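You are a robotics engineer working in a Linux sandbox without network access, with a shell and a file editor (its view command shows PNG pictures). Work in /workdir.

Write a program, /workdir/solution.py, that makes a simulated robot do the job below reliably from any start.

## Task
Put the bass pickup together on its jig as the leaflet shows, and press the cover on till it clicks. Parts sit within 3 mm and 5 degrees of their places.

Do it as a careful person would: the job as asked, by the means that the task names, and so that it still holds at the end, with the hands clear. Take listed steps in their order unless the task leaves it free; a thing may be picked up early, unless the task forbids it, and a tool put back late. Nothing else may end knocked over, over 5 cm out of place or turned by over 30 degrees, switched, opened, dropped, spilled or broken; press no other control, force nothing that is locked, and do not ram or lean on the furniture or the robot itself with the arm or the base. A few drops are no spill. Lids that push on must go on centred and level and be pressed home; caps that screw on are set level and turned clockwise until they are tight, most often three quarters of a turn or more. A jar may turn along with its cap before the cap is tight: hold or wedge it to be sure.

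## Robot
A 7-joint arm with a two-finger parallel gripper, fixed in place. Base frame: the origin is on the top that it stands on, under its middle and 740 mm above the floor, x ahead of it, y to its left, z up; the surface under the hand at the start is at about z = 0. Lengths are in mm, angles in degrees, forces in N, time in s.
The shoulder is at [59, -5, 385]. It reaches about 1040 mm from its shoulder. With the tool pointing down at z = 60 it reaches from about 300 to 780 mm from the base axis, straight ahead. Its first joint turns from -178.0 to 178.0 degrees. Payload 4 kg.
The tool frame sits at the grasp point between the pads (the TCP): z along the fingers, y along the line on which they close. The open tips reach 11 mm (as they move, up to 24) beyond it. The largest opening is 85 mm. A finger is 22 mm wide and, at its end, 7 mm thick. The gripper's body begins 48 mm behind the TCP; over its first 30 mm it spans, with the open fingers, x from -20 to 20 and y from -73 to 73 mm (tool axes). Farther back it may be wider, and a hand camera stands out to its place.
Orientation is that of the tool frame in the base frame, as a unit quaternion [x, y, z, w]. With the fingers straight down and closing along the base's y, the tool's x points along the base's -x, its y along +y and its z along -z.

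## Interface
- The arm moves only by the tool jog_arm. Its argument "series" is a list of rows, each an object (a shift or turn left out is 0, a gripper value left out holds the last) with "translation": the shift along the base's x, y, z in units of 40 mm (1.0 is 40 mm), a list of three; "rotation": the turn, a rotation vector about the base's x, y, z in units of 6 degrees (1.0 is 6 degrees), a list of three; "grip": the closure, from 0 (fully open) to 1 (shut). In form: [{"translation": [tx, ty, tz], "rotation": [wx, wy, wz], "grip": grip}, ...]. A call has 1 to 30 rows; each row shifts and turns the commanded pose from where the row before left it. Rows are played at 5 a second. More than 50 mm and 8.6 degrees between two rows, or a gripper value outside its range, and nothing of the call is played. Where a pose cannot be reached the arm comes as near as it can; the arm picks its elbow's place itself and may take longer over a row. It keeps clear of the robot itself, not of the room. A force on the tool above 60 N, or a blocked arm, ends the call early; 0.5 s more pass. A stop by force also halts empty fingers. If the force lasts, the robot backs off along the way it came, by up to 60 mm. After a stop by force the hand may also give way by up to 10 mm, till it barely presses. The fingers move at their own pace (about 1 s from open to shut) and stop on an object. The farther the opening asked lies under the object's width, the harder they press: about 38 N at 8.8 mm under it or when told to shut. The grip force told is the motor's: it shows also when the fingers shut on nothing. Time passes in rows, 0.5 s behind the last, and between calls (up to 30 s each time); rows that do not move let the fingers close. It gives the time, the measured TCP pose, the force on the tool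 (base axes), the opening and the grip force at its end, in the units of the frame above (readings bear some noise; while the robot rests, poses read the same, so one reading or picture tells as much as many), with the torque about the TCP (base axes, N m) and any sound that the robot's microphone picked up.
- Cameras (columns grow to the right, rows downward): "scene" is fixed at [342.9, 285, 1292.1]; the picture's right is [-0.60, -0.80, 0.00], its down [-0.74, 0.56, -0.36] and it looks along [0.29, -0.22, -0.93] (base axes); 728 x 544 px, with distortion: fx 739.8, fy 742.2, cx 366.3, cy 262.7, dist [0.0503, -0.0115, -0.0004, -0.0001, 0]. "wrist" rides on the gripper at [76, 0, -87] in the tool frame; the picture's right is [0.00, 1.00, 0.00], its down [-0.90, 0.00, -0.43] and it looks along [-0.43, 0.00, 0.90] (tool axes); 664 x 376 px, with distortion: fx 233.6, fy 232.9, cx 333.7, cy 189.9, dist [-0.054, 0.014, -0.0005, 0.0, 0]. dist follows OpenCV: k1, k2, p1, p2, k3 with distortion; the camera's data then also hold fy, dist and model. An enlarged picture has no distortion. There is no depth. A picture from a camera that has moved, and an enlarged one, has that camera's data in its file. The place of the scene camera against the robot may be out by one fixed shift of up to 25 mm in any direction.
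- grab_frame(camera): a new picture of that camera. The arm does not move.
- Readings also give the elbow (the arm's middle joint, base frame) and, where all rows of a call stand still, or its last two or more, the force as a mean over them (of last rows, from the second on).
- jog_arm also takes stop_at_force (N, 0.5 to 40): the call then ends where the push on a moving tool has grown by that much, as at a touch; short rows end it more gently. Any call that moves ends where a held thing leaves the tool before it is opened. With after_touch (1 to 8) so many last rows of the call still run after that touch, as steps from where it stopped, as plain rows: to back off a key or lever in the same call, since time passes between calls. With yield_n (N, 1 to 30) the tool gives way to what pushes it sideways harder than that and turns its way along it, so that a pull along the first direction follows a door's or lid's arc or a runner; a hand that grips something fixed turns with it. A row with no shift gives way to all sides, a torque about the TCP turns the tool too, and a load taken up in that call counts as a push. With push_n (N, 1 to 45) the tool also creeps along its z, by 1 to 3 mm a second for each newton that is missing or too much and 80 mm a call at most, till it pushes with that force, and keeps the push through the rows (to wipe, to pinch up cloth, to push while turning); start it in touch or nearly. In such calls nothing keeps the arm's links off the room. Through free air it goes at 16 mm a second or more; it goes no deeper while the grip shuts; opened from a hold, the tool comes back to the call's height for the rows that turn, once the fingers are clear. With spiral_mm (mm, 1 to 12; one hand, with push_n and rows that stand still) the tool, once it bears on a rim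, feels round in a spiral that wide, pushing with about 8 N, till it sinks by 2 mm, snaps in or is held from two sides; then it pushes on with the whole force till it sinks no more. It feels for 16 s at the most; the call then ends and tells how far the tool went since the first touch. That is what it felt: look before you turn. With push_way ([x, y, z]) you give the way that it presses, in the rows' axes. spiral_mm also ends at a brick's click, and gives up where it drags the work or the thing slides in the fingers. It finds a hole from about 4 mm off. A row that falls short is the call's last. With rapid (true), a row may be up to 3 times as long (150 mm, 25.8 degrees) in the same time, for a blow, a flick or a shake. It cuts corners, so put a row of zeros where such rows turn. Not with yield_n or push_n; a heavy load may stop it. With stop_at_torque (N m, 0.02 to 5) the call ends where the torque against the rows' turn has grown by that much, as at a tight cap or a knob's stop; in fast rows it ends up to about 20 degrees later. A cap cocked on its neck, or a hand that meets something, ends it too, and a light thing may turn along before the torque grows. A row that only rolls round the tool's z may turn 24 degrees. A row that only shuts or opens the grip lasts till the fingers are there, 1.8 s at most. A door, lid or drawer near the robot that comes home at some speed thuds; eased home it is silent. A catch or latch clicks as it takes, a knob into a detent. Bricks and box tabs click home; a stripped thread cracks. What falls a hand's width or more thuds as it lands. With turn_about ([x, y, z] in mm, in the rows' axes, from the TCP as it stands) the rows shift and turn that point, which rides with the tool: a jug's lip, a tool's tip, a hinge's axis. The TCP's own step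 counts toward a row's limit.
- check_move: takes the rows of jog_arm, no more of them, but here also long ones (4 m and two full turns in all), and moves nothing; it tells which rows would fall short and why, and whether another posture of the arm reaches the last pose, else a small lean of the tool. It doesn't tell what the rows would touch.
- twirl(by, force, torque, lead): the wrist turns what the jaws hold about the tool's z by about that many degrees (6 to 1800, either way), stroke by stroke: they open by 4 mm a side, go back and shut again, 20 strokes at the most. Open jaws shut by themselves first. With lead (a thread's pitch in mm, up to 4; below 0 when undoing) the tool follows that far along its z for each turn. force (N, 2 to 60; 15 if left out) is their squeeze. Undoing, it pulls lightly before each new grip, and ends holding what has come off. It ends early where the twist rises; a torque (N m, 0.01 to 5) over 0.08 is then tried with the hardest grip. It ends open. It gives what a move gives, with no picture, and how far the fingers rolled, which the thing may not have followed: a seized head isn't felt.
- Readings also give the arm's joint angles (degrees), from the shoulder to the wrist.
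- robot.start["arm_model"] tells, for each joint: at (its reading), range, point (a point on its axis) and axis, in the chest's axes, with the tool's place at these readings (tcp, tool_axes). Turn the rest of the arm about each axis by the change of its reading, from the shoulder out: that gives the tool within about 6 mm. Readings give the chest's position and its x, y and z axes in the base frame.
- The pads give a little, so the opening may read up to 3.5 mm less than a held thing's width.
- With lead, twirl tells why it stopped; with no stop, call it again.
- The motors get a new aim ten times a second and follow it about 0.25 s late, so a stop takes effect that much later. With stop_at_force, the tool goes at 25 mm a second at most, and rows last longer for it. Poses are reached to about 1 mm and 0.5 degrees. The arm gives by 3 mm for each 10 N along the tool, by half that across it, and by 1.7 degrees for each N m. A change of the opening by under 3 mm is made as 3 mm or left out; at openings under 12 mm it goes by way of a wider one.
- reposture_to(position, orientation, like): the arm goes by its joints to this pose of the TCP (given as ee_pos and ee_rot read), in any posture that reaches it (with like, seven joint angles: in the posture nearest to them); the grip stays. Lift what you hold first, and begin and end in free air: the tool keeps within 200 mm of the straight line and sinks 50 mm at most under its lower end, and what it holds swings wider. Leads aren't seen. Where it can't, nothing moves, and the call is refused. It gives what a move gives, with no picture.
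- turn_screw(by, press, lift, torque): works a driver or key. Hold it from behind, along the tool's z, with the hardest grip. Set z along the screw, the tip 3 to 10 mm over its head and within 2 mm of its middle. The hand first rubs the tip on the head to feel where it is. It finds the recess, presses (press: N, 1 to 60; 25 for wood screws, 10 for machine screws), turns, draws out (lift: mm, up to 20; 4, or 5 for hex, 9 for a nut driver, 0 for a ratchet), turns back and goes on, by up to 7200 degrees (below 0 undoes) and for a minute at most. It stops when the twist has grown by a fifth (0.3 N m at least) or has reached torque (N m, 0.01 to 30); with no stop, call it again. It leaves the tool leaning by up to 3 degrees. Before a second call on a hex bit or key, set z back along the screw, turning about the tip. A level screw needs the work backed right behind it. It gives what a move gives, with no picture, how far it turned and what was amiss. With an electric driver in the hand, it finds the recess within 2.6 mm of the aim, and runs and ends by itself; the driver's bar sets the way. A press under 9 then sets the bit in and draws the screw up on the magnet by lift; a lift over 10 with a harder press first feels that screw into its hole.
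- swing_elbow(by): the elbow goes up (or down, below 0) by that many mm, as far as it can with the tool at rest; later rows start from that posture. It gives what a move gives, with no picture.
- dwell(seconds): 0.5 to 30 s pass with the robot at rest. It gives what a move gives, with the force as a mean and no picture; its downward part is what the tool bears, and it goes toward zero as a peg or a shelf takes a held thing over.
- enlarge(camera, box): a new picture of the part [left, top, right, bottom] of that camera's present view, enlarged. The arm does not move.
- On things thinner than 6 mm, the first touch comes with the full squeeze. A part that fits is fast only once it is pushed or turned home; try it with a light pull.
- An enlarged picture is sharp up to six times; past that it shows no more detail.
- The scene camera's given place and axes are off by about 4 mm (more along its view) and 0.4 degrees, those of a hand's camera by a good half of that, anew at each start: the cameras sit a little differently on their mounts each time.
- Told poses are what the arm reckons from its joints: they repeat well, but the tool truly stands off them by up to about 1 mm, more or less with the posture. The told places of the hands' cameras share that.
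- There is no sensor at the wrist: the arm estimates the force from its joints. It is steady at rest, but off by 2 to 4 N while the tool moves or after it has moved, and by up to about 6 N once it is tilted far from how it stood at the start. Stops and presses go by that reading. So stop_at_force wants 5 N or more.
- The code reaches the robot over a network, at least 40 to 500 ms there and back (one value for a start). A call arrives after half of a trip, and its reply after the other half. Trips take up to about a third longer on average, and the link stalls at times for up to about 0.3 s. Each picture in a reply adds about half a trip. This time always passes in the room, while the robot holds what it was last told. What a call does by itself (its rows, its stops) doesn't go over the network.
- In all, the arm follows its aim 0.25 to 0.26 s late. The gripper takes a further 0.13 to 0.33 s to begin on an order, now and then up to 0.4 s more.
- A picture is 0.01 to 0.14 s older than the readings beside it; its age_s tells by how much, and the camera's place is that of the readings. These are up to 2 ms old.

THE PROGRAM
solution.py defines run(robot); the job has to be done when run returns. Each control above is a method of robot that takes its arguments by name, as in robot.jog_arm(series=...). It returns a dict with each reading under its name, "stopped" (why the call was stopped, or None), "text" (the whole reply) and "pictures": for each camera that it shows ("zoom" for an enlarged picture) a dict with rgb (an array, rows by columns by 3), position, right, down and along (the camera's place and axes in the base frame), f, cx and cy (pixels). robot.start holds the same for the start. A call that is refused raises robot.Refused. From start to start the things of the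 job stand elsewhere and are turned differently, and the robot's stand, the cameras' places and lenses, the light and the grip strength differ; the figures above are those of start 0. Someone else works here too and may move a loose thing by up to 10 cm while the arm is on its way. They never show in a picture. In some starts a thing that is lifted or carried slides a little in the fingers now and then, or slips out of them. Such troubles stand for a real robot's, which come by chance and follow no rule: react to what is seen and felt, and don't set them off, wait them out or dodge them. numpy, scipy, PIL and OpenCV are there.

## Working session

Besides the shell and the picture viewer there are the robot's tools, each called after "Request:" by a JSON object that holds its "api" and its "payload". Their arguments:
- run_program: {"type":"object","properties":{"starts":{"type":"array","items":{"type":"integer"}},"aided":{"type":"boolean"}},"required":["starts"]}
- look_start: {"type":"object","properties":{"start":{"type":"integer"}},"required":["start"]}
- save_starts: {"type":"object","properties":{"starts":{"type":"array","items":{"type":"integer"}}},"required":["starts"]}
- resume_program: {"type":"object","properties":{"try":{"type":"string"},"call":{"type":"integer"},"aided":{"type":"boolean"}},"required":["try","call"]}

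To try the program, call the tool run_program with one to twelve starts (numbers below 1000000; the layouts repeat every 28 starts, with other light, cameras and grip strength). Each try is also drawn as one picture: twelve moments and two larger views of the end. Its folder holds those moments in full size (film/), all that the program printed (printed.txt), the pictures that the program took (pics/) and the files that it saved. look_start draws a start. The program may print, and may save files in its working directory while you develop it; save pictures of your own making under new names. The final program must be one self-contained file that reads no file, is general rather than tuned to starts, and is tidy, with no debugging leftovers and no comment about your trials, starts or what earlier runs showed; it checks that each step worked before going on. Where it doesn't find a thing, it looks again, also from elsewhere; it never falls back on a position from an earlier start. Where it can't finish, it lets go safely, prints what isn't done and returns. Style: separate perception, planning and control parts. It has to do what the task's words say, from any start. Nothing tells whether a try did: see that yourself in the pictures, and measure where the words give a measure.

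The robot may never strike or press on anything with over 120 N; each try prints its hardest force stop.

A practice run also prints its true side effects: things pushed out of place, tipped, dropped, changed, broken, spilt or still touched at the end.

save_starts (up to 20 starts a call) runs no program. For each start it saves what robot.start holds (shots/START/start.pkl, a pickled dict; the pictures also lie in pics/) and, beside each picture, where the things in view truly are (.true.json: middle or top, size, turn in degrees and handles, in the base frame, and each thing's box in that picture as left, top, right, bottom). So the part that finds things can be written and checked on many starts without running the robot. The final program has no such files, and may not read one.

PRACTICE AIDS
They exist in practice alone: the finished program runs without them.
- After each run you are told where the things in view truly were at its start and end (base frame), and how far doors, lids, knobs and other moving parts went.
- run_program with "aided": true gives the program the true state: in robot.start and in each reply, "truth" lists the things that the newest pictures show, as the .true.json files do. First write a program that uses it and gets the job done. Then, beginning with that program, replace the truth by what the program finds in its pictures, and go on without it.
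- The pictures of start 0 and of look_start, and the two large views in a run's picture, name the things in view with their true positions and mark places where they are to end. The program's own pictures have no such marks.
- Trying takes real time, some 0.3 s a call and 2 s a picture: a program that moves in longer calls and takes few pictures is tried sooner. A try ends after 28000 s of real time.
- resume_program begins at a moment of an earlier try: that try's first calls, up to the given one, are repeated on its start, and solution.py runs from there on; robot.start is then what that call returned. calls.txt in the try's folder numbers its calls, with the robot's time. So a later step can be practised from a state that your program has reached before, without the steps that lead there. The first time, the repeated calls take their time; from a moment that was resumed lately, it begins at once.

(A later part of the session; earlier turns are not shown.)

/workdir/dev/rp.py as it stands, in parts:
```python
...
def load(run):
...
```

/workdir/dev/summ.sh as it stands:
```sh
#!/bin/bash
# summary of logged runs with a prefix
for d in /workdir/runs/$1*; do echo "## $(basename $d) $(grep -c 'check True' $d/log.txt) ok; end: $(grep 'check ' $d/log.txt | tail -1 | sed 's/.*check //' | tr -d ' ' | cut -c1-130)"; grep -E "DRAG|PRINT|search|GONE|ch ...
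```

```bash
cd /workdir; dev/summ.sh 050 200; for r in 49 77; do echo; awk '/===== coil/{f=1} /===== pole piece 1/{f=0} /===== pole piece 4/{f=1} /===== cover/{f=0} f' runs/050_start$r/log.txt | grep -v -E "survey|search|shut gap|EVENT" | cut -c1-170; done; grep "out of reach," runs/050_start77/log.txt
```

```text
## 050_start49 9 ok; end: Truepla[20,37]bar[22,30]bar[22,30]pie[22,48]pie[22,48]pie[22,48]pie[22,48]coi[30,44]cov[22,47]
127  343 PRINT base plate on the jig: the part slipped out of the fingers
138  357 check False pla[20, 46]
147  368 search [ 495. -141.   41.] -> base plate [ 494.6 -145.1   24.1] y5 t3.7 m0.93 | e[-1.2 -0.1 -5.9] y-0 t4 [20.0, 46.0]
307  587 check False pla[20, 37] bar[22, 30] bar[22, 30] coi[30, 44]
316  598 search [ 494. -142.   40.] -> coil [ 485.7 -142.    30. ] y-0 t1.6 m0.84 | e[-0.3 -0.8 -0.2] y-0 t0 [30.0, 44.0]
499  842 EVENT jog_arm None | [407.9, 33.9, 75.2] out of reach, approached as far as the arm can: row 7 (row 7: joint 4, 5 at its end (1 is at the sho
499  842 PRINT pole piece 4: a pose was out of reach
537  857 park [480.  -0.  28. -93.   0.  60.]
555  882 search [539. -23.  15.] -> pole piece [539.3 -23.6   0. ] y0 t0.0 m0.83 | e[ 0.3 -0.6  0. ] y-32 t0 [0.0, 26.0]
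603  952 look_again GONE cover [ 280.1 -176.5   -0. ] y159 t0.0 m0.94 | e[-64.9  35.5   0.2] y27 t0 [0.0, 24.0]
613  967 search [ 280. -177.   12.] -> cover [ 345.  -213.    -0.2] y132 t0.4 m0.93 | e[-0.1 -1.1  0.1] y-0 t0 [0.0, 24.0]
## 050_start77 9 ok; end: Truepla[20,37]bar[22,30]bar[22,30]pie[22,48]pie[22,48]pie[22,48]pie[22,48]coi[30,44]cov[22,47]
422  795 EVENT jog_arm None | [410.1, 33.3, 73.3] out of reach, approached as far as the arm can: row 9 (row 9: joint 4, 5 at its end (1 is at the sho
422  795 PRINT pole piece 4: a pose was out of reach
445  811 park [462.   3.  28. -93.   0.  59.]
463  838 search [521.   3.  16.] -> pole piece [520.5   1.6  -0. ] y0 t0.0 m0.80 | e[ 0.5 -0.4 -0. ] y-36 t0 [0.0, 26.0]

266  522 ===== coil on its posts
267  522 choose coil grip 0 end -180 cost 7.3 open 52 polar [148. -41.  31.   6.   1. -19.]
273  540 look_again coil [155.4 -84.8   0. ] y145 t0.0 m0.93 | e[-0.6  0.2 -0.2] y0 t0 [0.0, 14.0] mv 1.6
279  548 feel 0.2 off [-0. -0.] F [-0.9, 1.6, 2.7]
286  560 look_at_hold m0.24 d[0.3 0.  0. ] r[ 0. -0.  0.] | exy [-2.2  0. ] foot 41.6 vs [31.0, 63.0] t12
296  573 lower 3.4 at [-1.71 -0.79  3.42] r[ 0.1  0.  -0.4]
307  587 inspect m0.40 [-0.17 -1.06  0.27] r[-0.2  1.2 -0.1]
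307  587 check False pla[20, 37] bar[22, 30] bar[22, 30] coi[30, 44]
317  598 choose coil grip 0 end 0 cost 2.0 open 52 polar [449. -18.  61.  18.  -2.  -0.]
323  611 look_again coil [ 485.8 -141.6   30.2] y-0 t0.0 m0.92 | e[-0.2 -0.6  0. ] y-0 t0 [30.0, 44.0] mv 0.4
329  619 feel -0.1 off [0.  0.2] F [1.0, -0.3, 1.2]
335  624 look_at_hold m0.79 d[-0.1  0.   0. ] r[0. 0. 0.] | exy [0.1 0.2] foot 46.4 vs [46.0, 60.0] t0
339  629 lower 0.2 at [0.47 0.05 0.16] r[ 0.  -0.   0.1]
350  643 inspect m0.89 [ 0.26  0.12 -0.16] r[-0.   0.  -0.1]
350  643 check True pla[20, 37] bar[22, 30] bar[22, 30] coi[30, 44]
461  792 ===== pole piece 4
462  792 choose fallen pole piece grip 0 end None cost 1.4 open 24 polar [256.   8.  26.  94.  -0. -30.]
469  807 look_again fallen pole piece [315.7  25.5   0. ] y-65 t0.0 m0.61 | e[-0.3  1.5  0. ] y-81 t90 [-2.0, 10.0] mv 1.8
470  807 choose fallen pole piece grip 0 end None cost 2.0 open 24 polar [253.   8.  26. 107.  -0. -30.]
474  813 look_again fallen pole piece [315.8  25.8   0. ] y-65 t0.0 m0.60 | e[-0.2  1.8  0. ] y-81 t90 [-2.0, 10.0] mv 0.3
480  823 feel 2.3 off [-0.2  0.6] F [2.0, -0.3, 2.3]
499  842 PRINT pole piece 4: a pose was out of reach
537  857 feel 7.4 off [-0.1  0.1] F [3.6, -1.7, 1.0]
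537  857 park [480.  -0.  28. -93.   0.  60.]
557  886 choose pole piece grip 0 end 0 cost 0.0 open 26 polar [480.  -3.  39.   3.   0.  -0.]
563  896 look_again pole piece [539.  -23.5  -0.2] y-0 t0.0 m0.92 | e[-0.  -0.5 -0.2] y-32 t0 [0.0, 26.0] mv 0.4
569  904 feel -0.4 off [0.  0.5] F [0.9, 0.2, 2.9]
575  911 look_at_hold m0.70 d[-0.3  0.  -0. ] r[0. 0. 0.] | exy [-0.4  0.2] foot 52.9 vs [53.0, 79.0] t0
582  920 lower -0.2 at [ 0.14 -0.7   7.77] r[ 0.  -0.1 -0.1]
595  937 inspect m0.80 [-0.03  0.14  0.29] r[-0. -0. -0.]
595  937 check True pla[20, 37] bar[22, 30] bar[22, 30] pie[22, 48] pie[22, 48] pie[22, 48] pie[22, 48] coi[30, 44]

223  479 ===== coil on its posts
224  479 choose coil grip 0 end -180 cost 7.6 open 52 polar [158. -40.  30.   5.  -2. -19.]
230  497 look_again coil [155.7 -84.9   0.3] y145 t0.0 m0.92 | e[-0.3  0.1  0.1] y0 t0 [0.0, 14.0] mv 2.5
236  505 feel -0.2 off [-0.4  0.1] F [-2.7, 0.5, 1.2]
243  517 look_at_hold m0.88 d[-0.3  0.   0. ] r[0. 0. 0.] | exy [0.3 0.1] foot 48.4 vs [48.0, 62.0] t0
250  525 lower 0.1 at [-0.09  0.17  0.31] r[ 0.1  0.3 -0.5]
261  542 inspect m0.83 [-0.17 -0.12  0.11] r[-0.  -0.  -0.3]
261  542 check True pla[20, 37] bar[22, 30] bar[22, 30] coi[30, 44]
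378  714 ===== pole piece 4
379  714 choose fallen pole piece grip 0 end None cost 1.5 open 24 polar [255.   8.  26.  95.  -0. -30.]
386  729 look_again fallen pole piece [315.3  26.5   0. ] y-64 t0.0 m0.53 | e[-0.7  2.5  0. ] y-80 t90 [-2.0, 10.0] mv 1.7
387  729 choose fallen pole piece grip 0 end None cost 1.8 open 24 polar [261.   3.  26. -68.  -0. -30.]
394  750 look_again fallen pole piece [316.7  24.8   0. ] y-72 t0.0 m0.66 | e[0.7 0.8 0. ] y-88 t90 [-2.0, 10.0] mv 2.2
395  750 choose fallen pole piece grip 0 end None cost 1.7 open 24 polar [255.   8.  26. 100.   0. -30.]
400  766 look_again fallen pole piece [315.2  26.5   0. ] y-63 t0.0 m0.55 | e[-0.8  2.5  0. ] y-79 t90 [-2.0, 10.0] mv 2.3
406  776 feel 2.1 off [-0.9 -0.7] F [-3.6, 0.3, 2.0]
422  795 PRINT pole piece 4: a pose was out of reach
445  811 feel 7.9 off [1.2 1. ] F [-2.4, 0.4, 1.4]
445  811 park [462.   3.  28. -93.   0.  59.]
464  838 choose pole piece grip 0 end 0 cost 0.0 open 26 polar [461.   0.  38.  -0.   0.  -0.]
470  851 look_again pole piece [520.2   1.8   0.2] y0 t0.0 m0.84 | e[ 0.2 -0.2  0.2] y-36 t0 [0.0, 26.0] mv 0.4
479  864 feel 0.2 off [ 0.1 -0. ] F [-1.1, 2.1, 2.4]
485  871 look_at_hold m0.92 d[-0.1  0.  -0. ] r[0. 0. 0.] | exy [-0.7 -0.3] foot 53.4 vs [54.0, 80.0] t0
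492  881 lower -0.2 at [0.34 0.09 7.22] r[0.  0.  0.1]
505  899 inspect m0.68 [-0.44  0.24 -0.2 ] r[-0. -0. -0.]
505  899 check True pla[20, 37] bar[22, 30] bar[22, 30] pie[22, 48] pie[22, 48] pie[22, 48] pie[22, 48] coi[30, 44]
422  795 EVENT jog_arm None | [410.1, 33.3, 73.3] out of reach, approached as far as the arm can: row 9 (row 9: joint 4, 5 at its end (1 is at the sho
```

```bash
cd /workdir; cat > dev/t23.py <<'E'
import sys,pickle; sys.path.insert(0,'/workdir/dev')
from wrap import *
for run,a,b in (('050_start49',280,285),('050_start77',237,242)):
    st,calls=pickle.load(open(f'/workdir/runs/{run}/rec.pkl','rb'))
    for i in range(a,b):
        n,k,r=calls[i-1]
        if n=='jog_arm': print(i,r['ee_pos'],r['wrist_force'],'rows',len(k['series']),[tuple(int(round(40*x)) for x in row.get('translation',(0,0,0))) for row in k['series'][:9]])
E
python3 dev/t23.py
```

```text
280 [171.9, -96.3, 32.2] [-0.7, 1.8, 2.8] rows 1 [(0, 0, 0)]
281 [171.9, -96.3, 32.2] [-0.8, 1.8, 2.7] rows 1 [(0, 0, 0)]
282 [171.3, -96.1, 41.6] [-0.9, -0.2, -2.8] rows 2 [(0, 0, 10), (0, 0, 0)]
283 [397.2, -155.3, 77.8] [-2.0, -0.4, -1.4] rows 30 [(0, 0, 14), (0, 0, 14), (0, 0, 14), (0, 0, 14), (0, 0, 14), (0, 0, 14), (0, 0, 14), (0, 0, 0), (12, -7, 1)]
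284 [504.6, -141.2, 74.8] [-14.4, -1.2, 0.0] rows 14 [(15, 0, 1), (15, 1, 1), (15, 1, 1), (15, 2, 0), (15, 2, 0), (7, 1, 0), (7, 1, 0), (7, 1, -1), (7, 1, -1)]
237 [181.6, -103.1, 32.0] [-2.7, 0.5, 1.2] rows 1 [(0, 0, 0)]
238 [181.6, -103.1, 32.0] [-2.6, 0.5, 1.2] rows 1 [(0, 0, 0)]
239 [182.0, -103.2, 42.3] [-2.4, 1.4, -0.2] rows 2 [(0, 0, 10), (0, 0, 0)]
240 [519.7, -142.0, 82.3] [-0.6, 1.7, -0.3] rows 30 [(0, 0, 13), (0, 0, 13), (0, 0, 0), (12, -6, 2), (12, -6, 0), (12, -6, 0), (13, -5, 0), (13, -5, 1), (13, -4, 2)]
241 [527.3, -140.2, 80.1] [-1.0, 0.5, 0.0] rows 4 [(7, 2, 1), (0, 0, 0), (0, 0, -3), (0, 0, 0)]
```

```bash
cd /workdir; cat runs/04[358]_*/log.txt runs/050*/log.txt | grep -o "look_at_hold m[0-9.]*" | sed 's/.*m//' | sort -n | awk '{a[NR]=$1} END{print NR; for(i=1;i<=25;i++) printf "%s ",a[i]; print ""}'; grep -h -B3 -A4 -E "look_at_hold m0\.[0-4]" runs/04[358]_*/log.txt | grep -E "look_at_hold|lower|check|choose" | cut -c1-150 | head -30
```

```text
277
0.24 0.47 0.49 0.50 0.50 0.51 0.52 0.54 0.58 0.59 0.60 0.62 0.62 0.63 0.65 0.65 0.65 0.66 0.68 0.68 0.68 0.68 0.68 0.70 0.70 
653  981 lower 26.0 at [ 0.09 -0.21 26.05] r[ 0.2 -0.1 -0.1]
657  984 look_at_hold m0.50 d[-0.  0.  0.] r[ 0. -0.  0.] | exy [-19.5   0.4] foot 57.4 vs [58.0, 82.0] t0
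661  989 lower 26.0 at [ 0.12  0.14 26.04] r[-0.2  0.2  0.3]
665  992 look_at_hold m0.49 d[0. 0. 0.] r[ 0. -0.  0.] | exy [-19.7   0.2] foot 57.7 vs [57.0, 83.0] t1
669  997 lower 26.1 at [ 1.1  -0.8  26.14] r[ 0.1 -0.1 -0.1]
884 1427 look_at_hold m0.47 d[-0.1 -0.   0. ] r[-0. -0. -0.] | exy [0.8 0.2] foot 55.8 vs [55.0, 80.0] t0
888 1434 lower 1.8 at [-0.27  0.12  1.77] r[ 0.4  0.  -0.4]
```

```bash
cd /workdir; f=$(grep -l "exy \[-19.5" runs/04[358]_*/log.txt); echo $f; awk '/===== cover/{f=1} f' $f | cut -c1-170
```

```text
runs/048_start114/log.txt
568  853 ===== cover pressed on
569  853 choose cover grip 0 end -180 cost 0.0 open 62 polar [343. -20.  31.  11.   0.   0.]
575  867 look_again cover [ 382.  -119.6    0.3] y170 t0.0 m0.97 | e[-1.  -0.6  0.5] y0 t0 [0.0, 24.0] mv 0.9
584  879 feel -0.1 off [-0.2  0.3] F [-0.1, -1.5, 2.7]
586  882 shut gap 42.9 force 29.4
591  890 PRINT cover pressed on: DROPPED
602  905 inspect m0.25 [-0.6   0.63  0.03] r[-0.  -0.  -0.4]
602  905 check False pla[20, 37] bar[22, 30] bar[22, 30] pie[22, 48] pie[22, 48] pie[22, 48] pie[22, 48] coi[30, 44]
611  916 search [ 626. -142.   73.] -> cover [ 577.1 -137.1   25.7] y-1 t16.1 m0.82 | e[-19.3  -0.   -4.5] y-0 t16 [17.0, 68.0]
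612  916 choose cover grip 0 end 0 cost 0.0 open 62 polar [527. -15.  55.  14.   0.  16.]
618  939 look_again cover [ 577.  -137.5   25.6] y-1 t16.2 m0.67 | e[-19.4  -0.5  -4.7] y-0 t16 [17.0, 68.0] mv 0.5
624  951 feel 0.7 off [-0.4  0.4] F [-0.8, -0.2, 2.8]
626  953 shut gap 42.9 force 29.4
630  957 look_at_hold m0.51 d[0.1 0.  0. ] r[ 0. -0.  0.] | exy [-19.8   0.5] foot 56.5 vs [56.0, 81.0] t0
637  965 lower 25.9 at [ 0.84 -0.56 25.94] r[-0.2  0.2  0.1]
641  968 look_at_hold m0.50 d[0. 0. 0.] r[0. 0. 0.] | exy [-19.2   0.4] foot 57.6 vs [57.0, 83.0] t1
645  973 lower 26.1 at [ 0.68  0.63 26.15] r[ 0.1 -0.1 -0.2]
649  976 look_at_hold m0.52 d[0. 0. 0.] r[ 0. -0.  0.] | exy [-19.1   0.9] foot 57.1 vs [57.0, 82.0] t1
653  981 lower 26.0 at [ 0.09 -0.21 26.05] r[ 0.2 -0.1 -0.1]
657  984 look_at_hold m0.50 d[-0.  0.  0.] r[ 0. -0.  0.] | exy [-19.5   0.4] foot 57.4 vs [58.0, 82.0] t0
661  989 lower 26.0 at [ 0.12  0.14 26.04] r[-0.2  0.2  0.3]
665  992 look_at_hold m0.49 d[0. 0. 0.] r[ 0. -0.  0.] | exy [-19.7   0.2] foot 57.7 vs [57.0, 83.0] t1
669  997 lower 26.1 at [ 1.1  -0.8  26.14] r[ 0.1 -0.1 -0.1]
675 1006 feel 7.3 off [ 2.1 -0.2] F [-1.3, -1.7, 1.3]
675 1006 park [582.  -1.  33.  -0.  -0.   1.]
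689 1023 search [642. -14.  15.] -> cover [660.7 -14.2   0.3] y-1 t0.0 m0.96 | e[-0.3 -0.2  0.6] y-0 t0 [0.0, 24.0]
690 1023 choose cover grip 0 end 0 cost 0.0 open 62 polar [601.  -1.  31.  -0.   0.  -0.]
696 1033 look_again cover [660.9 -14.5   0.1] y-1 t0.0 m0.77 | e[-0.1 -0.5  0.3] y-0 t0 [0.0, 24.0] mv 0.3
702 1041 feel 0.5 off [-0.6 -0.3] F [-1.2, -2.2, 2.5]
704 1044 shut gap 42.9 force 28.9
708 1048 look_at_hold m0.97 d[0. 0. 5.] r[-0.  -0.1  0. ] | exy [-0.4  0.3] foot 54.0 vs [54.0, 79.0] t0
712 1055 lower 1.5 at [0.62 0.14 1.5 ] r[ 0.  -0.1 -0.1]
713 1058 EVENT jog_arm None | [644.3, -140.8, 57.9] heard: snap
713 1058 press True z 57.9 F [-14.3, 1.6, 28.7]
724 1073 inspect m0.90 [-0.27 -0.12  0.08] r[ 0.   0.  -0.1]
724 1073 check True pla[20, 37] bar[22, 30] bar[22, 30] pie[22, 48] pie[22, 48] pie[22, 48] pie[22, 48] coi[30, 44] cov[22, 47]
```

```bash
cd /workdir && ls dev dev/src && wc -l dev/src/*.py && cat dev/sol_wrap.py && cat dev/ed.py
```

```text
dev:
__pycache__
barstat.py
build.py
calls.py
col.py
ed.py
exp_bar.py
exp_drop.py
exp_grip.py
fing.py
geo.pkl
geo.py
jigcal.py
lib0.py
mont.py
padfit.py
rect.py
rp.py
rpics.py
show.py
sol.py
sol_wrap.py
src
src_v1
src_v2
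src_v3
src_v4
src_v5
src_v6
summ.sh
t1.py
t10.py
t11.py
t12.py
t13.py
t14.py
t15.py
t16.py
t17.py
t18.py
t19.py
t2.py
t20.py
t21.py
t22.py
t23.py
t3.py
t4.py
t5.py
t6.py
t7.py
t8.py
t9.py
t_det.py
wrap.py

dev/src:
00_head.py
10_geometry.py
20_models.py
30_vision.py
35_detect.py
40_eyes.py
50_planning.py
60_control.py
70_bench.py
80_job.py
    13 dev/src/00_head.py
    95 dev/src/10_geometry.py
   297 dev/src/20_models.py
   219 dev/src/30_vision.py
   424 dev/src/35_detect.py
    61 dev/src/40_eyes.py
   330 dev/src/50_planning.py
   141 dev/src/60_control.py
   263 dev/src/70_bench.py
   341 dev/src/80_job.py
  2184 total
import sys; sys.path.insert(0,'/workdir/dev')
import wrap
def run(robot): wrap.main(robot, limit=9)
import os
D='/workdir/dev/src/'
def _f(f): return D+[x for x in os.listdir(D) if x.startswith(str(f))][0]
def sub(f,a,b):
    f=_f(f); s=open(f).read(); assert s.count(a)==1,(f,a,s.count(a)); open(f,'w').write(s.replace(a,b))
def between(f,a,b,new):
    f=_f(f); s=open(f).read(); i=s.index(a); j=s.index(b,i) if b else len(s); open(f,'w').write(s[:i]+new+s[j:])
```

```bash
cd /workdir && cat dev/src/70*.py dev/src/80*.py
```

```text
# ======================================================================================
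# The job: what lies where
# ======================================================================================

PARTS = {PLATE: 1, COIL: 1, COVER: 1, BAR: 2, POLE: 4}
HIGH = 390.0
IN_PLAY = (0.3, 0.3, 0.005, 0.001, 0.001, 0.3)


class Bench:
    """Keeps track of the things on the table, and takes the hand among them."""

    def __init__(self, arm, eyes):
        self.arm, self.eyes = arm, eyes
        self.built = []      # the jig and what has been put on it, in order
        self.fixtures = []   # the leaflet and the holders
        self.loose = []      # parts still to be fetched
        self.ghosts = []     # what seemed to be a part and was none at a closer look
        self.outline = None  # of the mat
        self.mat = []        # places where the bare mat was seen
        self.soundings = 0   # how often the height of the work has been measured
        self.surveys = 0     # how often the whole table has been looked over

    @property
    def jig(self):
        return self.built[0]

    @property
    def things(self):
        return self.built + self.fixtures + self.loose

    def on_work(self, part):
        x, y, z = apply(inverse(self.jig.pose), part.middle)
        return abs(x) < 75 and abs(y) < 32 and z > JIG_TOP

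    def in_area(self, point):
        """Whether a point lies in the part of the table that is laid out for the job."""
        behind_leaflet = apply(inverse(levelled(self.fixtures[0].pose)), point)[1]
        return (polar(pose(point))[0] < 860 and abs(wrap(heading(point) - heading(self.jig.middle))) < 60
                and behind_leaflet < 150 and depth_inside(self.outline, point) > 4
                and clearance([(pose(point), box(1, 1, 200))], STAND) > 0)

    def solids(self, without=None):
        return solids_of(thing for thing in self.things if thing is not without) + STAND + [TABLE]

    def _way(self, goal, carried):
        load = hand_load(self.arm.gap) + list(carried)
        return route(self.arm.aim, goal, load, self.solids(), 9.0 if carried else 14.0)

    def go(self, goal, carried=()):
        self.arm.raise_elbow()
        self.arm.move(self._way(goal, carried), 15.0 if carried else 36.0)

    def can_go(self, over, goal, carried=()):
        """Whether the arm reaches all the way to one pose, and from there down to another."""
        way = self._way(over, carried)
        return self.arm.can_reach(way[1:-3:max(len(way) // 8, 1)] + way[-2:] + [goal])

    def go_over(self, goal):
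        """Goes to a place to look from, or as near to it as the arm reaches."""
        with contextlib.suppress(OutOfReach):
            self.go(raised_clear(goal, hand_load(self.arm.gap), self.solids()))

    def explore(self):
        self.arm.rise(max(HIGH - self.arm.aim[2, 3], 0))
        bearing = 0.6 * polar(self.arm.aim)[1]
        self.arm.unwind()
        self.go_over(from_polar(480, bearing, HIGH, pitch=10))
        self.eyes.calibrate()
        self._find_jig(bearing)
        self._find_leaflet()
        self.survey()
        self._measure_jig()

    def _find_jig(self, bearing):
        for swing, (radius, pitch) in itertools.product((0, -35, 35, -70, 70), ((480, 10), (520, 26))):
            self.go_over(from_polar(radius, bearing + swing, HIGH, pitch=pitch))
            view = self.eyes.wide()
            self.built = find_things(TopView([view], view.eye, 560, cell=3.0), [view], JIG, 1)
            if self.built:
                return
        raise Trouble("the jig was not found")

    def _find_leaflet(self):
        radius, bearing = polar(self.jig.pose)[:2]
        views = []
        for shift, swing, pitch in ((-120, 0, 10), (0, 0, 26), (-60, 15, 20), (-60, -15, 20), (-240, 0, 5)):
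            self.go_over(from_polar(np.clip(radius + shift, 330, 620), bearing + swing, HIGH, pitch=pitch))
            views.append(self.eyes.wide())
            if len(views) > 1:
                self.fixtures = find_leaflet(TopView(views, self.jig.middle, 450, cell=3.0), views)
            if self.fixtures:
                return
        raise Trouble("the leaflet was not found, so the arm can't keep clear of it")

    def _measure_jig(self):
        for height in (110, 140, 90):
            station = raised_clear(viewpoint(self.jig.middle, height), hand_load(FULL_OPENING), self.solids())
            views = self.look_round(self.jig.bounds(12), station)
            seen = settle(self.jig, views, solids_of(self.things[1:]))
            self.built = [Thing(JIG, levelled(seen.pose), seen.match)]
            if seen.match > 0.7:
                self.measure_work(views, self.jig, [])
                return
        raise Trouble("the jig does not look as it should")

    def missing(self, shape):
        return PARTS[shape] - sum(thing.kind is shape for thing in self.things)

    def free_spots(self, near):
        """Other places on the mat with much room round them, the roomiest and nearest first."""
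        solids = solids_of(self.things)
        spots = [spot for spot in self.mat if np.hypot(*(spot - near)[:2]) > 30]
        rooms = [clearance([(pose(spot), box(1, 1, (0, 30)))], solids, 80.0) for spot in spots]
        costs = [np.linalg.norm(spot - near) / 10 - room for spot, room in zip(spots, rooms)]
        return [spots[index] for index in np.argsort(costs)[:40] if rooms[index] > 30]

    def survey(self):
        """Looks over the whole work area, and again from its sides while a part is missing."""
        bearing = polar(self.jig.pose)[1]
        centre, views = from_polar(540, bearing, 0)[:3, 3], []
        self.ghosts, self.surveys = [], self.surveys + 1
        for swing in (0, -22, 22):
            stations = [viewpoint(from_polar(radius, bearing + swing, 0)[:3, 3], 230)
                        for radius in (260, 410, 560, 710)]
            if distance(self.arm.aim, stations[0]) > distance(self.arm.aim, stations[-1]):
                stations.reverse()
            for station in stations:
                self.go_over(station)
                views.append(self.eyes.wide())
            if swing == 0:
                self.loose = []
                self.fixtures = [thing for thing in self.fixtures
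                                 if thing.shape is LEAFLET or settle(thing, views).match > FAIR_MATCH]
            self._map_mat(TopView(views, centre, 520, cell=2.5), bearing)
            if len(self.built) == 1 and not self.soundings:
                self.built = [settle(self.jig, views)]
            self._find_parts(views, centre, 440, FAIR_MATCH if swing > 0 else GOOD_MATCH)
            if not any(self.missing(shape) for shape in PARTS):
                return
        faint = [thing for thing in self.ghosts if thing.match and not overlaps(thing, self.things)]
        self.loose += sorted(faint, key=lambda thing: -thing.match)[:self.missing(POLE)]

    def _map_mat(self, top, bearing):
        self.outline = mat_outline(top)
        if self.outline is None:
            raise Trouble("the mat was not found")
        spots = [from_polar(radius, bearing + aside, 0)[:3, 3]
                 for radius in range(320, 700, 20) for aside in range(-48, 49, 3)]
        self.mat = [spot for spot in open_mat(top, self.outline, spots) if self.in_area(spot)]

    def search(self, place):
        """Looks for what is missing round a place, and then on the whole table.

        A pole piece that has been knocked over could pass for a missing one, so those near by
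        have to be found anew as well.
        """
        if self.missing(POLE):
            self.loose = [part for part in self.loose
                          if part.shape is not POLE or np.hypot(*(part.middle - place)[:2]) > 110]
        radius, bearing = polar(pose(place))[:2]
        around = place * (1, 1, 0) + corners(box(60, 60, (0, 40)))
        views = []
        for side in (-1, 1, 0):
            aside = from_polar(radius, bearing + np.degrees(side * 80 / radius), 0)
            self.go_over(viewpoint(aside[:3, 3], 160))
            views += [self.eyes.wide(), self.eyes.close(around)]
        self._find_parts(views, place, 190, after_fall=True)
        if any(self.missing(shape) for shape in PARTS):
            self.survey()

    def _find_parts(self, views, centre, half_size, least_match=GOOD_MATCH, after_fall=False):
        top, work = TopView(views, centre, half_size), TopView(views, self.jig.middle, 130)
        for shape in (REST, BLOCK):
            if not any(thing.shape is shape for thing in self.fixtures):
                self.fixtures += find_things(top, views, shape, 1, self.things, least_match=FAIR_MATCH)
        tops = {round(thing.bounds()[:, 2].max()) for thing in self.built if thing.shape is not POLE}
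        for shape in (PLATE, COIL, COVER, BAR):
            ghosts = [ghost for ghost in self.ghosts if ghost.kind is shape]
            for area, levels in ((top, (RAIL_TOP, 0) if shape is BAR else (0, REST_TOP)), (work, tops)):
                if self.missing(shape):
                    found = find_things(area, views, shape, self.missing(shape), self.things + ghosts,
                                        levels, least_match)
                    self.loose += [part for part in found if self.in_area(part.middle)]
        if self.missing(POLE):
            self._find_poles(views, after_fall)

    def _find_poles(self, views, after_fall):
        """Looks closely at one glint after the other until no pole piece is missing.

        Other steel may pass for a fallen one, so that counts at once only where one is expected.
        """
        def new(top, apart):
            return all(np.linalg.norm(top - thing.top) > apart
                       for thing in self.things + self.ghosts if thing.kind is POLE)

        hints = (glint for glint in glints(views, self.things) if self.in_area(glint) and new(glint, 13))
        for glint in itertools.islice(hints, 12):
            if not self.eyes.faces(glint):
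                self.go_over(viewpoint(glint, 170))
            view = self.eyes.close(glint + corners(box(22, 22, (-POLE_LENGTH, 4))))
            pole = find_pole(glint, [view], solids_of(self.things))
            if pole and new(pole.top, 8) and (pole.shape is POLE or after_fall and pole.match > CLEAR_STREAK):
                self.loose.append(pole)
            else:
                self.ghosts.append(pole or Thing(POLE, pose(glint - POLE_LENGTH * EZ)))
            if not self.missing(POLE):
                return

    def screens(self, without=None):
        """What hides edges: the other things, and the pockets, whose rims mislead."""
        pockets = [(thing.pose, box(36, 19, (0, KEEPER_TOP + 0.5)))
                   for thing in self.built if thing.shape is PLATE]
        return solids_of(thing for thing in self.things if thing is not without) + pockets

    def look_round(self, points, tool):
        """Close views of the points from both sides of a pose, and last from the pose itself."""
        sides = side_views(tool, hand_load(self.arm.gap), self.solids())
        views = []
        for station in sorted(sides, key=lambda side: distance(side, self.arm.aim)) + [tool]:
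            self.go(station)
            views.append(self.eyes.close(points))
        return views

    def look_again(self, part, tool):
        """Measures a loose part from close by; gives None if it is no longer there."""
        views, others = self.look_round(part.bounds(10), tool), self.screens(without=part)
        if part.kind is POLE:
            seen = find_pole(part.top, views, others)
            if seen is None or seen.shape is LYING_POLE:
                return seen and turned_like(seen, part)
        else:
            guesses = [part, Thing(part.shape, levelled(part.pose))] + other_way_up(part)
            seen = best_fit(guesses, views, LYING_ANYHOW, 4.0, 0.85, hiders=others)
            if seen.match < 0.7:
                leaning = leaning_fit(seen, views, 4.0, others)
                seen = leaning if leaning.match > seen.match + 0.1 else seen
            seen = plainest(seen, views, others)
        latest = fit(seen, views[-1:], IN_PLAY, 1.0, hiders=others)
        return seen if min(seen.match, latest.match + 0.1) > GOOD_MATCH else None

    def measure_work(self, views, base, hiders):
        """Moves the jig and all that is on it to where close views show them, and then the
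        part `base` by the little play that it has."""
        if distance(views[0].pose, views[-1].pose) > 20:
            motion, match = fit_motion(self.built, views, (2, 2, 1.5, 0.001, 0.001, 0.5), 3.0, hiders=hiders)
            if match > 0.4:
                self.soundings += 1
                for thing in self.built:
                    thing.pose = raised(thing.pose, motion[2, 3] / self.soundings)
        motion, match = fit_motion(self.built, views, (2, 2, 0.005, 0.001, 0.001, 0.5), 3.0, hiders=hiders)
        if match < 0.4:
            return
        for thing in self.built:
            thing.pose = motion @ thing.pose
        if base is not self.jig:
            others = solids_of(thing for thing in self.built if thing is not base)
            motion, match = fit_motion([base], views, IN_PLAY, 1.0, hiders=hiders + others)
            if match > GOOD_MATCH:
                for thing in self.built[self.built.index(base):]:
                    thing.pose = motion @ thing.pose


# ======================================================================================
# The job: the steps of the leaflet
# ======================================================================================

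@dataclass(frozen=True)
class Step:
    """A part and its seat on something that is already built. Heights count from the seat."""

    title: str
    shape: Shape
    base: Shape
    place: tuple
    entry: float      # where the part first meets what guides it
    ledge: float      # what the fingertips come down on
    play: float       # sideways, within which the part is aimed
    slack: float = 2.5   # sideways, within which it has to be seen in the end


COIL_TOP = BAR_HEIGHT + COIL_HEIGHT
STEPS = [
    Step("base plate on the jig", PLATE, JIG, (0, 0, JIG_TOP), PIN_TOP, 0.0, 0.8),
    *[Step(f"ferrite bar {number}", BAR, PLATE, (0, y, PLATE_THICKNESS), 4.0, 4.0, 0.5, slack=1.7)
      for number, y in enumerate((-POCKET_OFFSET, POCKET_OFFSET), 1)],
    Step("coil on its posts", COIL, PLATE, (0, 0, PLATE_THICKNESS + BAR_HEIGHT), 7.0, 0.0, 0.5),
    *[Step(f"pole piece {number}", POLE, COIL, (x, 0, -BAR_HEIGHT), COIL_TOP, COIL_TOP, 0.4)
      for number, x in enumerate(POLE_PLACES, 1)],
    Step("cover pressed on", COVER, COIL, (0, 0, -BAR_HEIGHT), POLE_LENGTH, 0.0, 0.5),
]
ATTEMPTS, SURVEYS = 12, 8                # at most, for one part and for the whole job
OVERSHOOT = 2.0                          # by which a move goes on past the touch that it seeks
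OFF_KEEPER, OFF_STOP = 1.8, 3.2          # a bar's distances from them as it comes down
AIMS = ((0, 0), (0.7, 0), (-0.7, 0), (0, 0.7), (0, -0.7))
< truncated lines 298-301 >
        self.arm = Arm(robot)
        self.eyes = Eyes(robot, self.arm)
        self.bench = Bench(self.arm, self.eyes)
        self.to_do = list(STEPS)
        self.grasp = None    # how the hand holds a part
        self.held = None     # that part, with its pose in the tool frame
        self.misses = 0      # grasps that failed in this step

    def base(self, step):
        return next(thing for thing in self.bench.built if thing.shape is step.base)

    def seat(self, step):
        return self.base(step).pose @ pose(step.place)

    def assemble(self):
        self.bench.explore()
        while self.to_do:
            self.install(self.to_do[0])

    def install(self, step):
        """Brings a part to its seat, and takes it up again wherever it ends until it sits there."""
        self.misses, self.arm.heard_click = 0, False
        for _ in range(ATTEMPTS):
            try:
                self.take_stock(step, *self.attempt(step))
            except Trouble as trouble:
                print(f"{step.title}: {trouble}")
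                self.let_go()
            if step not in self.to_do:
                return
            if self.bench.surveys >= SURVEYS:
                break
        raise Trouble(f"{step.title} failed again and again")

    def attempt(self, step):
        """Moves a part once; tells where the hand had it last, and whether it was felt to go home."""
        part, felt_home = None, False
        try:
            grasp = self.find_grasp(step)
            part = grasp.part
            self.bench.loose.remove(part)
            if grasp.pull is not None:
                self.drag(grasp)
            else:
                self.take(grasp)
                felt_home = grasp.end is not None and self.set_in(step)
                if not felt_home:
                    self.park()
        except Trouble as trouble:
            print(f"{step.title}: {trouble}")
            self.put_by()
        return self.let_go() or part, felt_home

    def take_stock(self, step, part, felt_home):
        """Looks what has come of an attempt: the part is in its seat, or has to be found again."""
        if part is None:
            self.bench.survey()
        else:
            if part.kind is step.shape and distance(part.pose, self.seat(step)) < 50:
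                self.check(step, felt_home)
            if self.bench.missing(part.kind):
                self.bench.search(part.middle)
            if felt_home and step in self.to_do and self.bench.missing(step.shape):
                self.tick_off(step, self.seat(step))
        self.keep_lucky_falls(step.shape)

    def keep_lucky_falls(self, shape):
        """A part that has fallen into an open seat stays there if it sits well."""
        for step in [step for step in self.to_do if step.shape is shape and shape in (BAR, POLE)]:
            for part in list(self.bench.loose):
                if part.shape is shape and distance(levelled(part.pose, 0), levelled(self.seat(step), 0)) < 1.5:
                    self.bench.loose.remove(part)
                    if not self.check(step, False) and self.bench.missing(shape):
                        self.bench.loose.append(part)

    def tick_off(self, step, frame):
        self.bench.built.append(Thing(step.shape, levelled(frame, self.seat(step)[2, 3])))
        self.to_do.remove(step)

    def grasps_for(self, step):
        """The ways to get on, the best first: take the part straight to its seat, take it to a free
        spot, drag it into the open, or clear away another part that hems it in."""
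        bench = self.bench
        parts = [part for part in bench.loose if part.kind is step.shape]
        parts = [part for part in parts if bench.on_work(part)] or parts
        direct = [grasp for part in parts for grasp in seating_grasps(part, self.seat(step), bench.solids(part))]
        yield from sorted(direct, key=lambda grasp: grasp.cost)[:6]
        for part in parts:
            yield from parking_grasps(part, bench.free_spots(part.middle), bench.solids(part))
        for part in parts:
            yield from dragging_grasps(part, bench.solids(part), bench.in_area)
        for other in bench.loose:
            if other not in parts and clearance(other.solids, solids_of(parts)) < 20:
                yield from parking_grasps(other, bench.free_spots(other.middle), bench.solids(other))

    def choose(self, step):
        """The best grasp that the arm can reach; after a miss, one farther down the list."""
        reachable = (grasp for grasp in self.grasps_for(step)
                     if self.bench.can_go(grasp.tool(APPROACH), grasp.tool()))
        options = list(itertools.islice(reachable, 2 * self.misses + 1))
        if not options:
            raise Trouble(f"there is no way to take a {step.shape.name}")
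        return options[-1]

    def find_grasp(self, step):
        """Goes to a part and measures it there; plans anew if it is not where it was seen."""
        for leeway in (1.0, 1.0, 1.5, 2.0, 3.0, 3.0):
            self.arm.raise_elbow()
            grasp = self.choose(step)
            part = grasp.part
            seen = self.bench.look_again(part, grasp.tool(APPROACH))
            if seen is None:
                self.bench.loose.remove(part)
                self.bench.ghosts.append(part)
                self.bench.search(part.middle)
                continue
            same = (seen.shape is part.shape and distance(seen.pose, part.pose) < 4 * leeway
                    and angle_between(seen.pose, part.pose) < 6 * leeway)
            part.shape, part.pose = seen.shape, seen.pose
            if same and with_room(grasp, self.bench.solids(part)):
                return grasp
        raise Trouble(f"no {step.shape.name} stays where it is seen")

    def take(self, grasp):
        arm, part, grip, up = self.arm, grasp.part, grasp.grip, grasp.part.pose[:3, 2]
        self.misses += 1
        arm.open_to(grasp.opening)
        arm.home_in(grasp.tool(part.shape.size[2] - min(grip.tip_heights) + 5), up, 0.7)
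        if arm.feel(grasp.tool(-grip.sink), up) > 2.0 + grip.sink:
            raise Trouble("the fingers met something on their way down")
        arm.shut()
        if not grip.width - 1.5 < arm.gap < grip.width + (1.5 if grasp.end is not None else 4):
            arm.open_to(grasp.opening)
            raise Trouble(f"the fingers did not close well on the {part.shape.name}")
        self.grasp, self.held = grasp, grasp.held(arm.tool)
        arm.rise(10)
        self.misses -= 1

    def drag(self, grasp):
        up = grasp.part.pose[:3, 2]
        self.arm.shut()
        self.arm.home_in(grasp.tool(5), up, 1.0)
        self.arm.feel(grasp.tool(-4), up)
        self.arm.wipe(grasp.pull, 2.5)
        self.misses = 0

    def look_at_hold(self, step, bumped):
        """Measures the part in the hand and the work under it in the same pictures."""
        part = Thing(step.shape, self.arm.tool @ self.held.pose)
        both = np.vstack([part.bounds(8), Thing(step.shape, self.seat(step)).bounds(8)])
        near = both[apply(inverse(self.arm.tool), both)[:, 0] > 0]
        near = np.vstack([near + 14 * self.arm.tool[:3, 0], near - 18 * self.arm.tool[:3, 0]])
        views = [self.eyes.close(np.vstack([both, self.base(step).bounds()])), self.eyes.close(near)]
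        tool = views[0].tool
        tips = apply(inverse(self.held.pose), pad_corners(self.grasp.grip.width))[:, 2].min()
        part = fit_in_hand(Thing(step.shape, tool @ self.held.pose), tool, views,
                           step.shape.size[2] - tips, bumped)
        self.held = Thing(part.shape, inverse(tool) @ part.pose, part.match)
        self.bench.measure_work(views, self.base(step), part.solids)

    def tool_over(self, step, height):
        """The tool's pose that holds the part at a height over its seat."""
        return self.seat(step) @ flat_pose(0, 0, height, self.grasp.end) @ inverse(self.held.pose)

    def set_in(self, step):
        """Lowers the held part into its seat; tells whether it went all the way down."""
        arm = self.arm
        for x, y in AIMS:
            self.bench.go(self.tool_over(step, step.entry + 10), self.held.solids)
            self.look_at_hold(step, bumped=(x, y) != AIMS[0])
            tool = shifted(self.tool_over(step, step.entry + 2.5), self.seat(step)[:3, :3] @ (x, y, 0))
            if {BAR: self.put_bar, COVER: self.put_cover}.get(step.shape, self.put_part)(step, tool):
                return True
            arm.rise(self.tool_over(step, step.entry + 10)[2, 3] - arm.tool[2, 3])
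        return False

    def lower(self, step):
        """Goes down till the part or the fingertips touch; gives how far that is from the end."""
        tips = apply(inverse(self.held.pose), pad_corners(self.grasp.grip.width))[:, 2].min()
        return self.arm.feel(self.tool_over(step, max(step.ledge - tips, 0.0) - OVERSHOOT), EZ) - OVERSHOOT

    def put_part(self, step, tool):
        self.arm.home_in(tool, EZ, step.play)
        return self.lower(step) < 4.0

    def put_bar(self, step, tool):
        """Sets a bar on the pocket's outer rim and wipes it inward till it drops in along the
        keeper; then dips its front end to the floor and slides it up to the stop there."""
        arm, seat = self.arm, self.seat(step)
        outward = np.sign(step.place[1]) * seat[:3, 1]
        forward = np.sign(tool[:3, 0] @ seat[:3, 0]) * seat[:3, 0]
        arm.home_in(shifted(tool, (OFF_KEEPER - 0.6) * outward - (OFF_STOP - 0.6) * forward), EZ, step.play)
        if self.lower(step) > 4.5:
            return False
        arm.wipe(-(OFF_KEEPER + 1.5 * OVERSHOOT) * outward, 2.5)
        if self.lower(step) > 2.2:
            return False
        tips = apply(arm.tool, tip_reach(BAR_WIDTH) * EZ)
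        arm.move([pose(tips, turn(4.5 * np.cross(EZ, forward))) @ shifted(arm.tool, -tips)])
        arm.wipe((OFF_STOP + OVERSHOOT) * forward, 0.8)
        return True

    def put_cover(self, step, tool):
        if not self.put_part(step, tool):
            return False
        for force in (30, 42):
            if not self.arm.heard_click:
                self.arm.press(force, 3)
        return self.arm.heard_click

    def park(self):
        """Sets the held part down on a free spot, so that it can be taken afresh."""
        bench, spots = self.bench, self.bench.free_spots(self.arm.tool[:3, 3])
        for tool in itertools.islice(parking_poses(self.held, self.grasp.grip, spots, bench.solids()), 40):
            if bench.can_go(raised(tool, 22), tool, self.held.solids):
                bench.go(raised(tool, 22), self.held.solids)
                self.arm.home_in(raised(tool, 8), EZ, 1.5)
                self.arm.feel(raised(tool, -5.0), EZ)
                return
        raise Trouble("there is no free spot to set the part down")

    def put_by(self):
        """After a trouble: sets down what the fingers still hold, on a free spot or else right there."""
        with contextlib.suppress(Trouble):
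            if self.held and self.arm.holding:
                self.arm.lift_clear(15)
                self.park()
                return
        with contextlib.suppress(Trouble):
            if self.held and self.arm.holding:
                self.arm.feel(levelled(self.arm.tool, 0.0), EZ)

    def let_go(self):
        """Opens the hand and takes it up; gives the part where the hand had it last."""
        part = self.held and Thing(self.held.shape, self.arm.tool @ self.held.pose)
        if part:
            self.arm.open_to(self.grasp.grip.openings[-1])
        self.held = self.grasp = None
        self.arm.lift_clear(APPROACH)
        self.arm.open_to(FULL_OPENING)
        return part

    def inspect(self, step):
        """Measures the work and what lies at the step's seat."""
        bench, part = self.bench, Thing(step.shape, self.seat(step))
        station = self.arm.aim
        if distance(station, part.pose) > 110 or not self.eyes.faces(part.middle):
            station = viewpoint(part.middle, part.pose[2, 3] + 85)
        station = raised_clear(station, hand_load(FULL_OPENING), bench.solids() + part.solids, 14.0)
        views = bench.look_round(np.vstack([part.bounds(14), self.base(step).bounds()]), station)
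        bench.measure_work(views, self.base(step), part.solids)
        seat, hiders = self.seat(step), bench.screens() if step.shape is not COVER else []
        if step.shape is POLE:
            guesses = [Thing(POLE, raised(seat, height)) for height in (0, 4, 9)]
            return best_fit(guesses, views, (0.5, 0.5, 4, 0.1, 0.1, 0.1), 3.0, 0.65, hiders=hiders)
        part = fit(Thing(step.shape, seat), views, (2, 2, 2, 2, 2, 2), 4.0, seat[:3, :3], hiders)
        guesses = [Thing(step.shape, seat @ pose(shift * EX)) for shift in (0, -0.8, 0.8)]
        level = best_fit(guesses, views, (2, 2, 0.3, 0.01, 0.01, 2), 1.6, 0.9, seat[:3, :3], hiders)
        return level if level.match > part.match - (0.15 if step.shape is BAR else 0.08) else part

    def check(self, step, felt_home):
        """Looks whether the part sits in its place. If it lies askew there, it counts as loose."""
        least_match, most_height = (0.45, 2.3) if felt_home else (0.7, 1.2)
        for _ in range(2):
            part, seat = self.inspect(step), self.seat(step)
            off = np.abs(part.bounds() - Thing(step.shape, seat).bounds()).max(0)
            in_line = part.match > least_match and np.hypot(*off[:2]) < (step.slack if felt_home else 1.2)
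            if step.shape is not POLE or not in_line or off[2] < 1.5:
                break
            self.push_down(part, seat)
        seated = in_line and off[2] < most_height and (step.shape is not COVER or self.arm.heard_click)
        if seated:
            self.tick_off(step, part.pose)
        elif part.match > 0.8:
            self.bench.loose.append(part)
        return seated

    def push_down(self, pole, seat):
        """Pushes a pole piece that stands high in its hole home with the shut fingertips."""
        ends = [seat @ pose(POLE_LENGTH * EZ, turn((0, 0, end)) @ DOWN) @ pose(-tip_reach(0) * EZ)
                for end in ACROSS]
        tool = min(ends, key=lambda end: angle_between(end, self.arm.aim))
        self.arm.shut()
        self.bench.go(raised(tool, pole.pose[2, 3] - seat[2, 3] + 20))
        self.arm.home_in(raised(tool, pole.pose[2, 3] - seat[2, 3] + 4), EZ, 1.0)
        self.arm.feel(raised(tool, -1.5), EZ)
        self.let_go()

    def withdraw(self):
        """Leaves the hand empty and well clear of the work."""
        self.put_by()
        self.let_go()
        self.arm.rise(max(200 - self.arm.tool[2, 3], 0))


def run(robot):
    job = Job(robot)
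    try:
        job.assemble()
    except (Trouble, robot.Refused) as trouble:
        print(f"Stopped: {trouble}. Not done: {', '.join(step.title for step in job.to_do)}.")
    with contextlib.suppress(Trouble, robot.Refused):
        job.withdraw()
```

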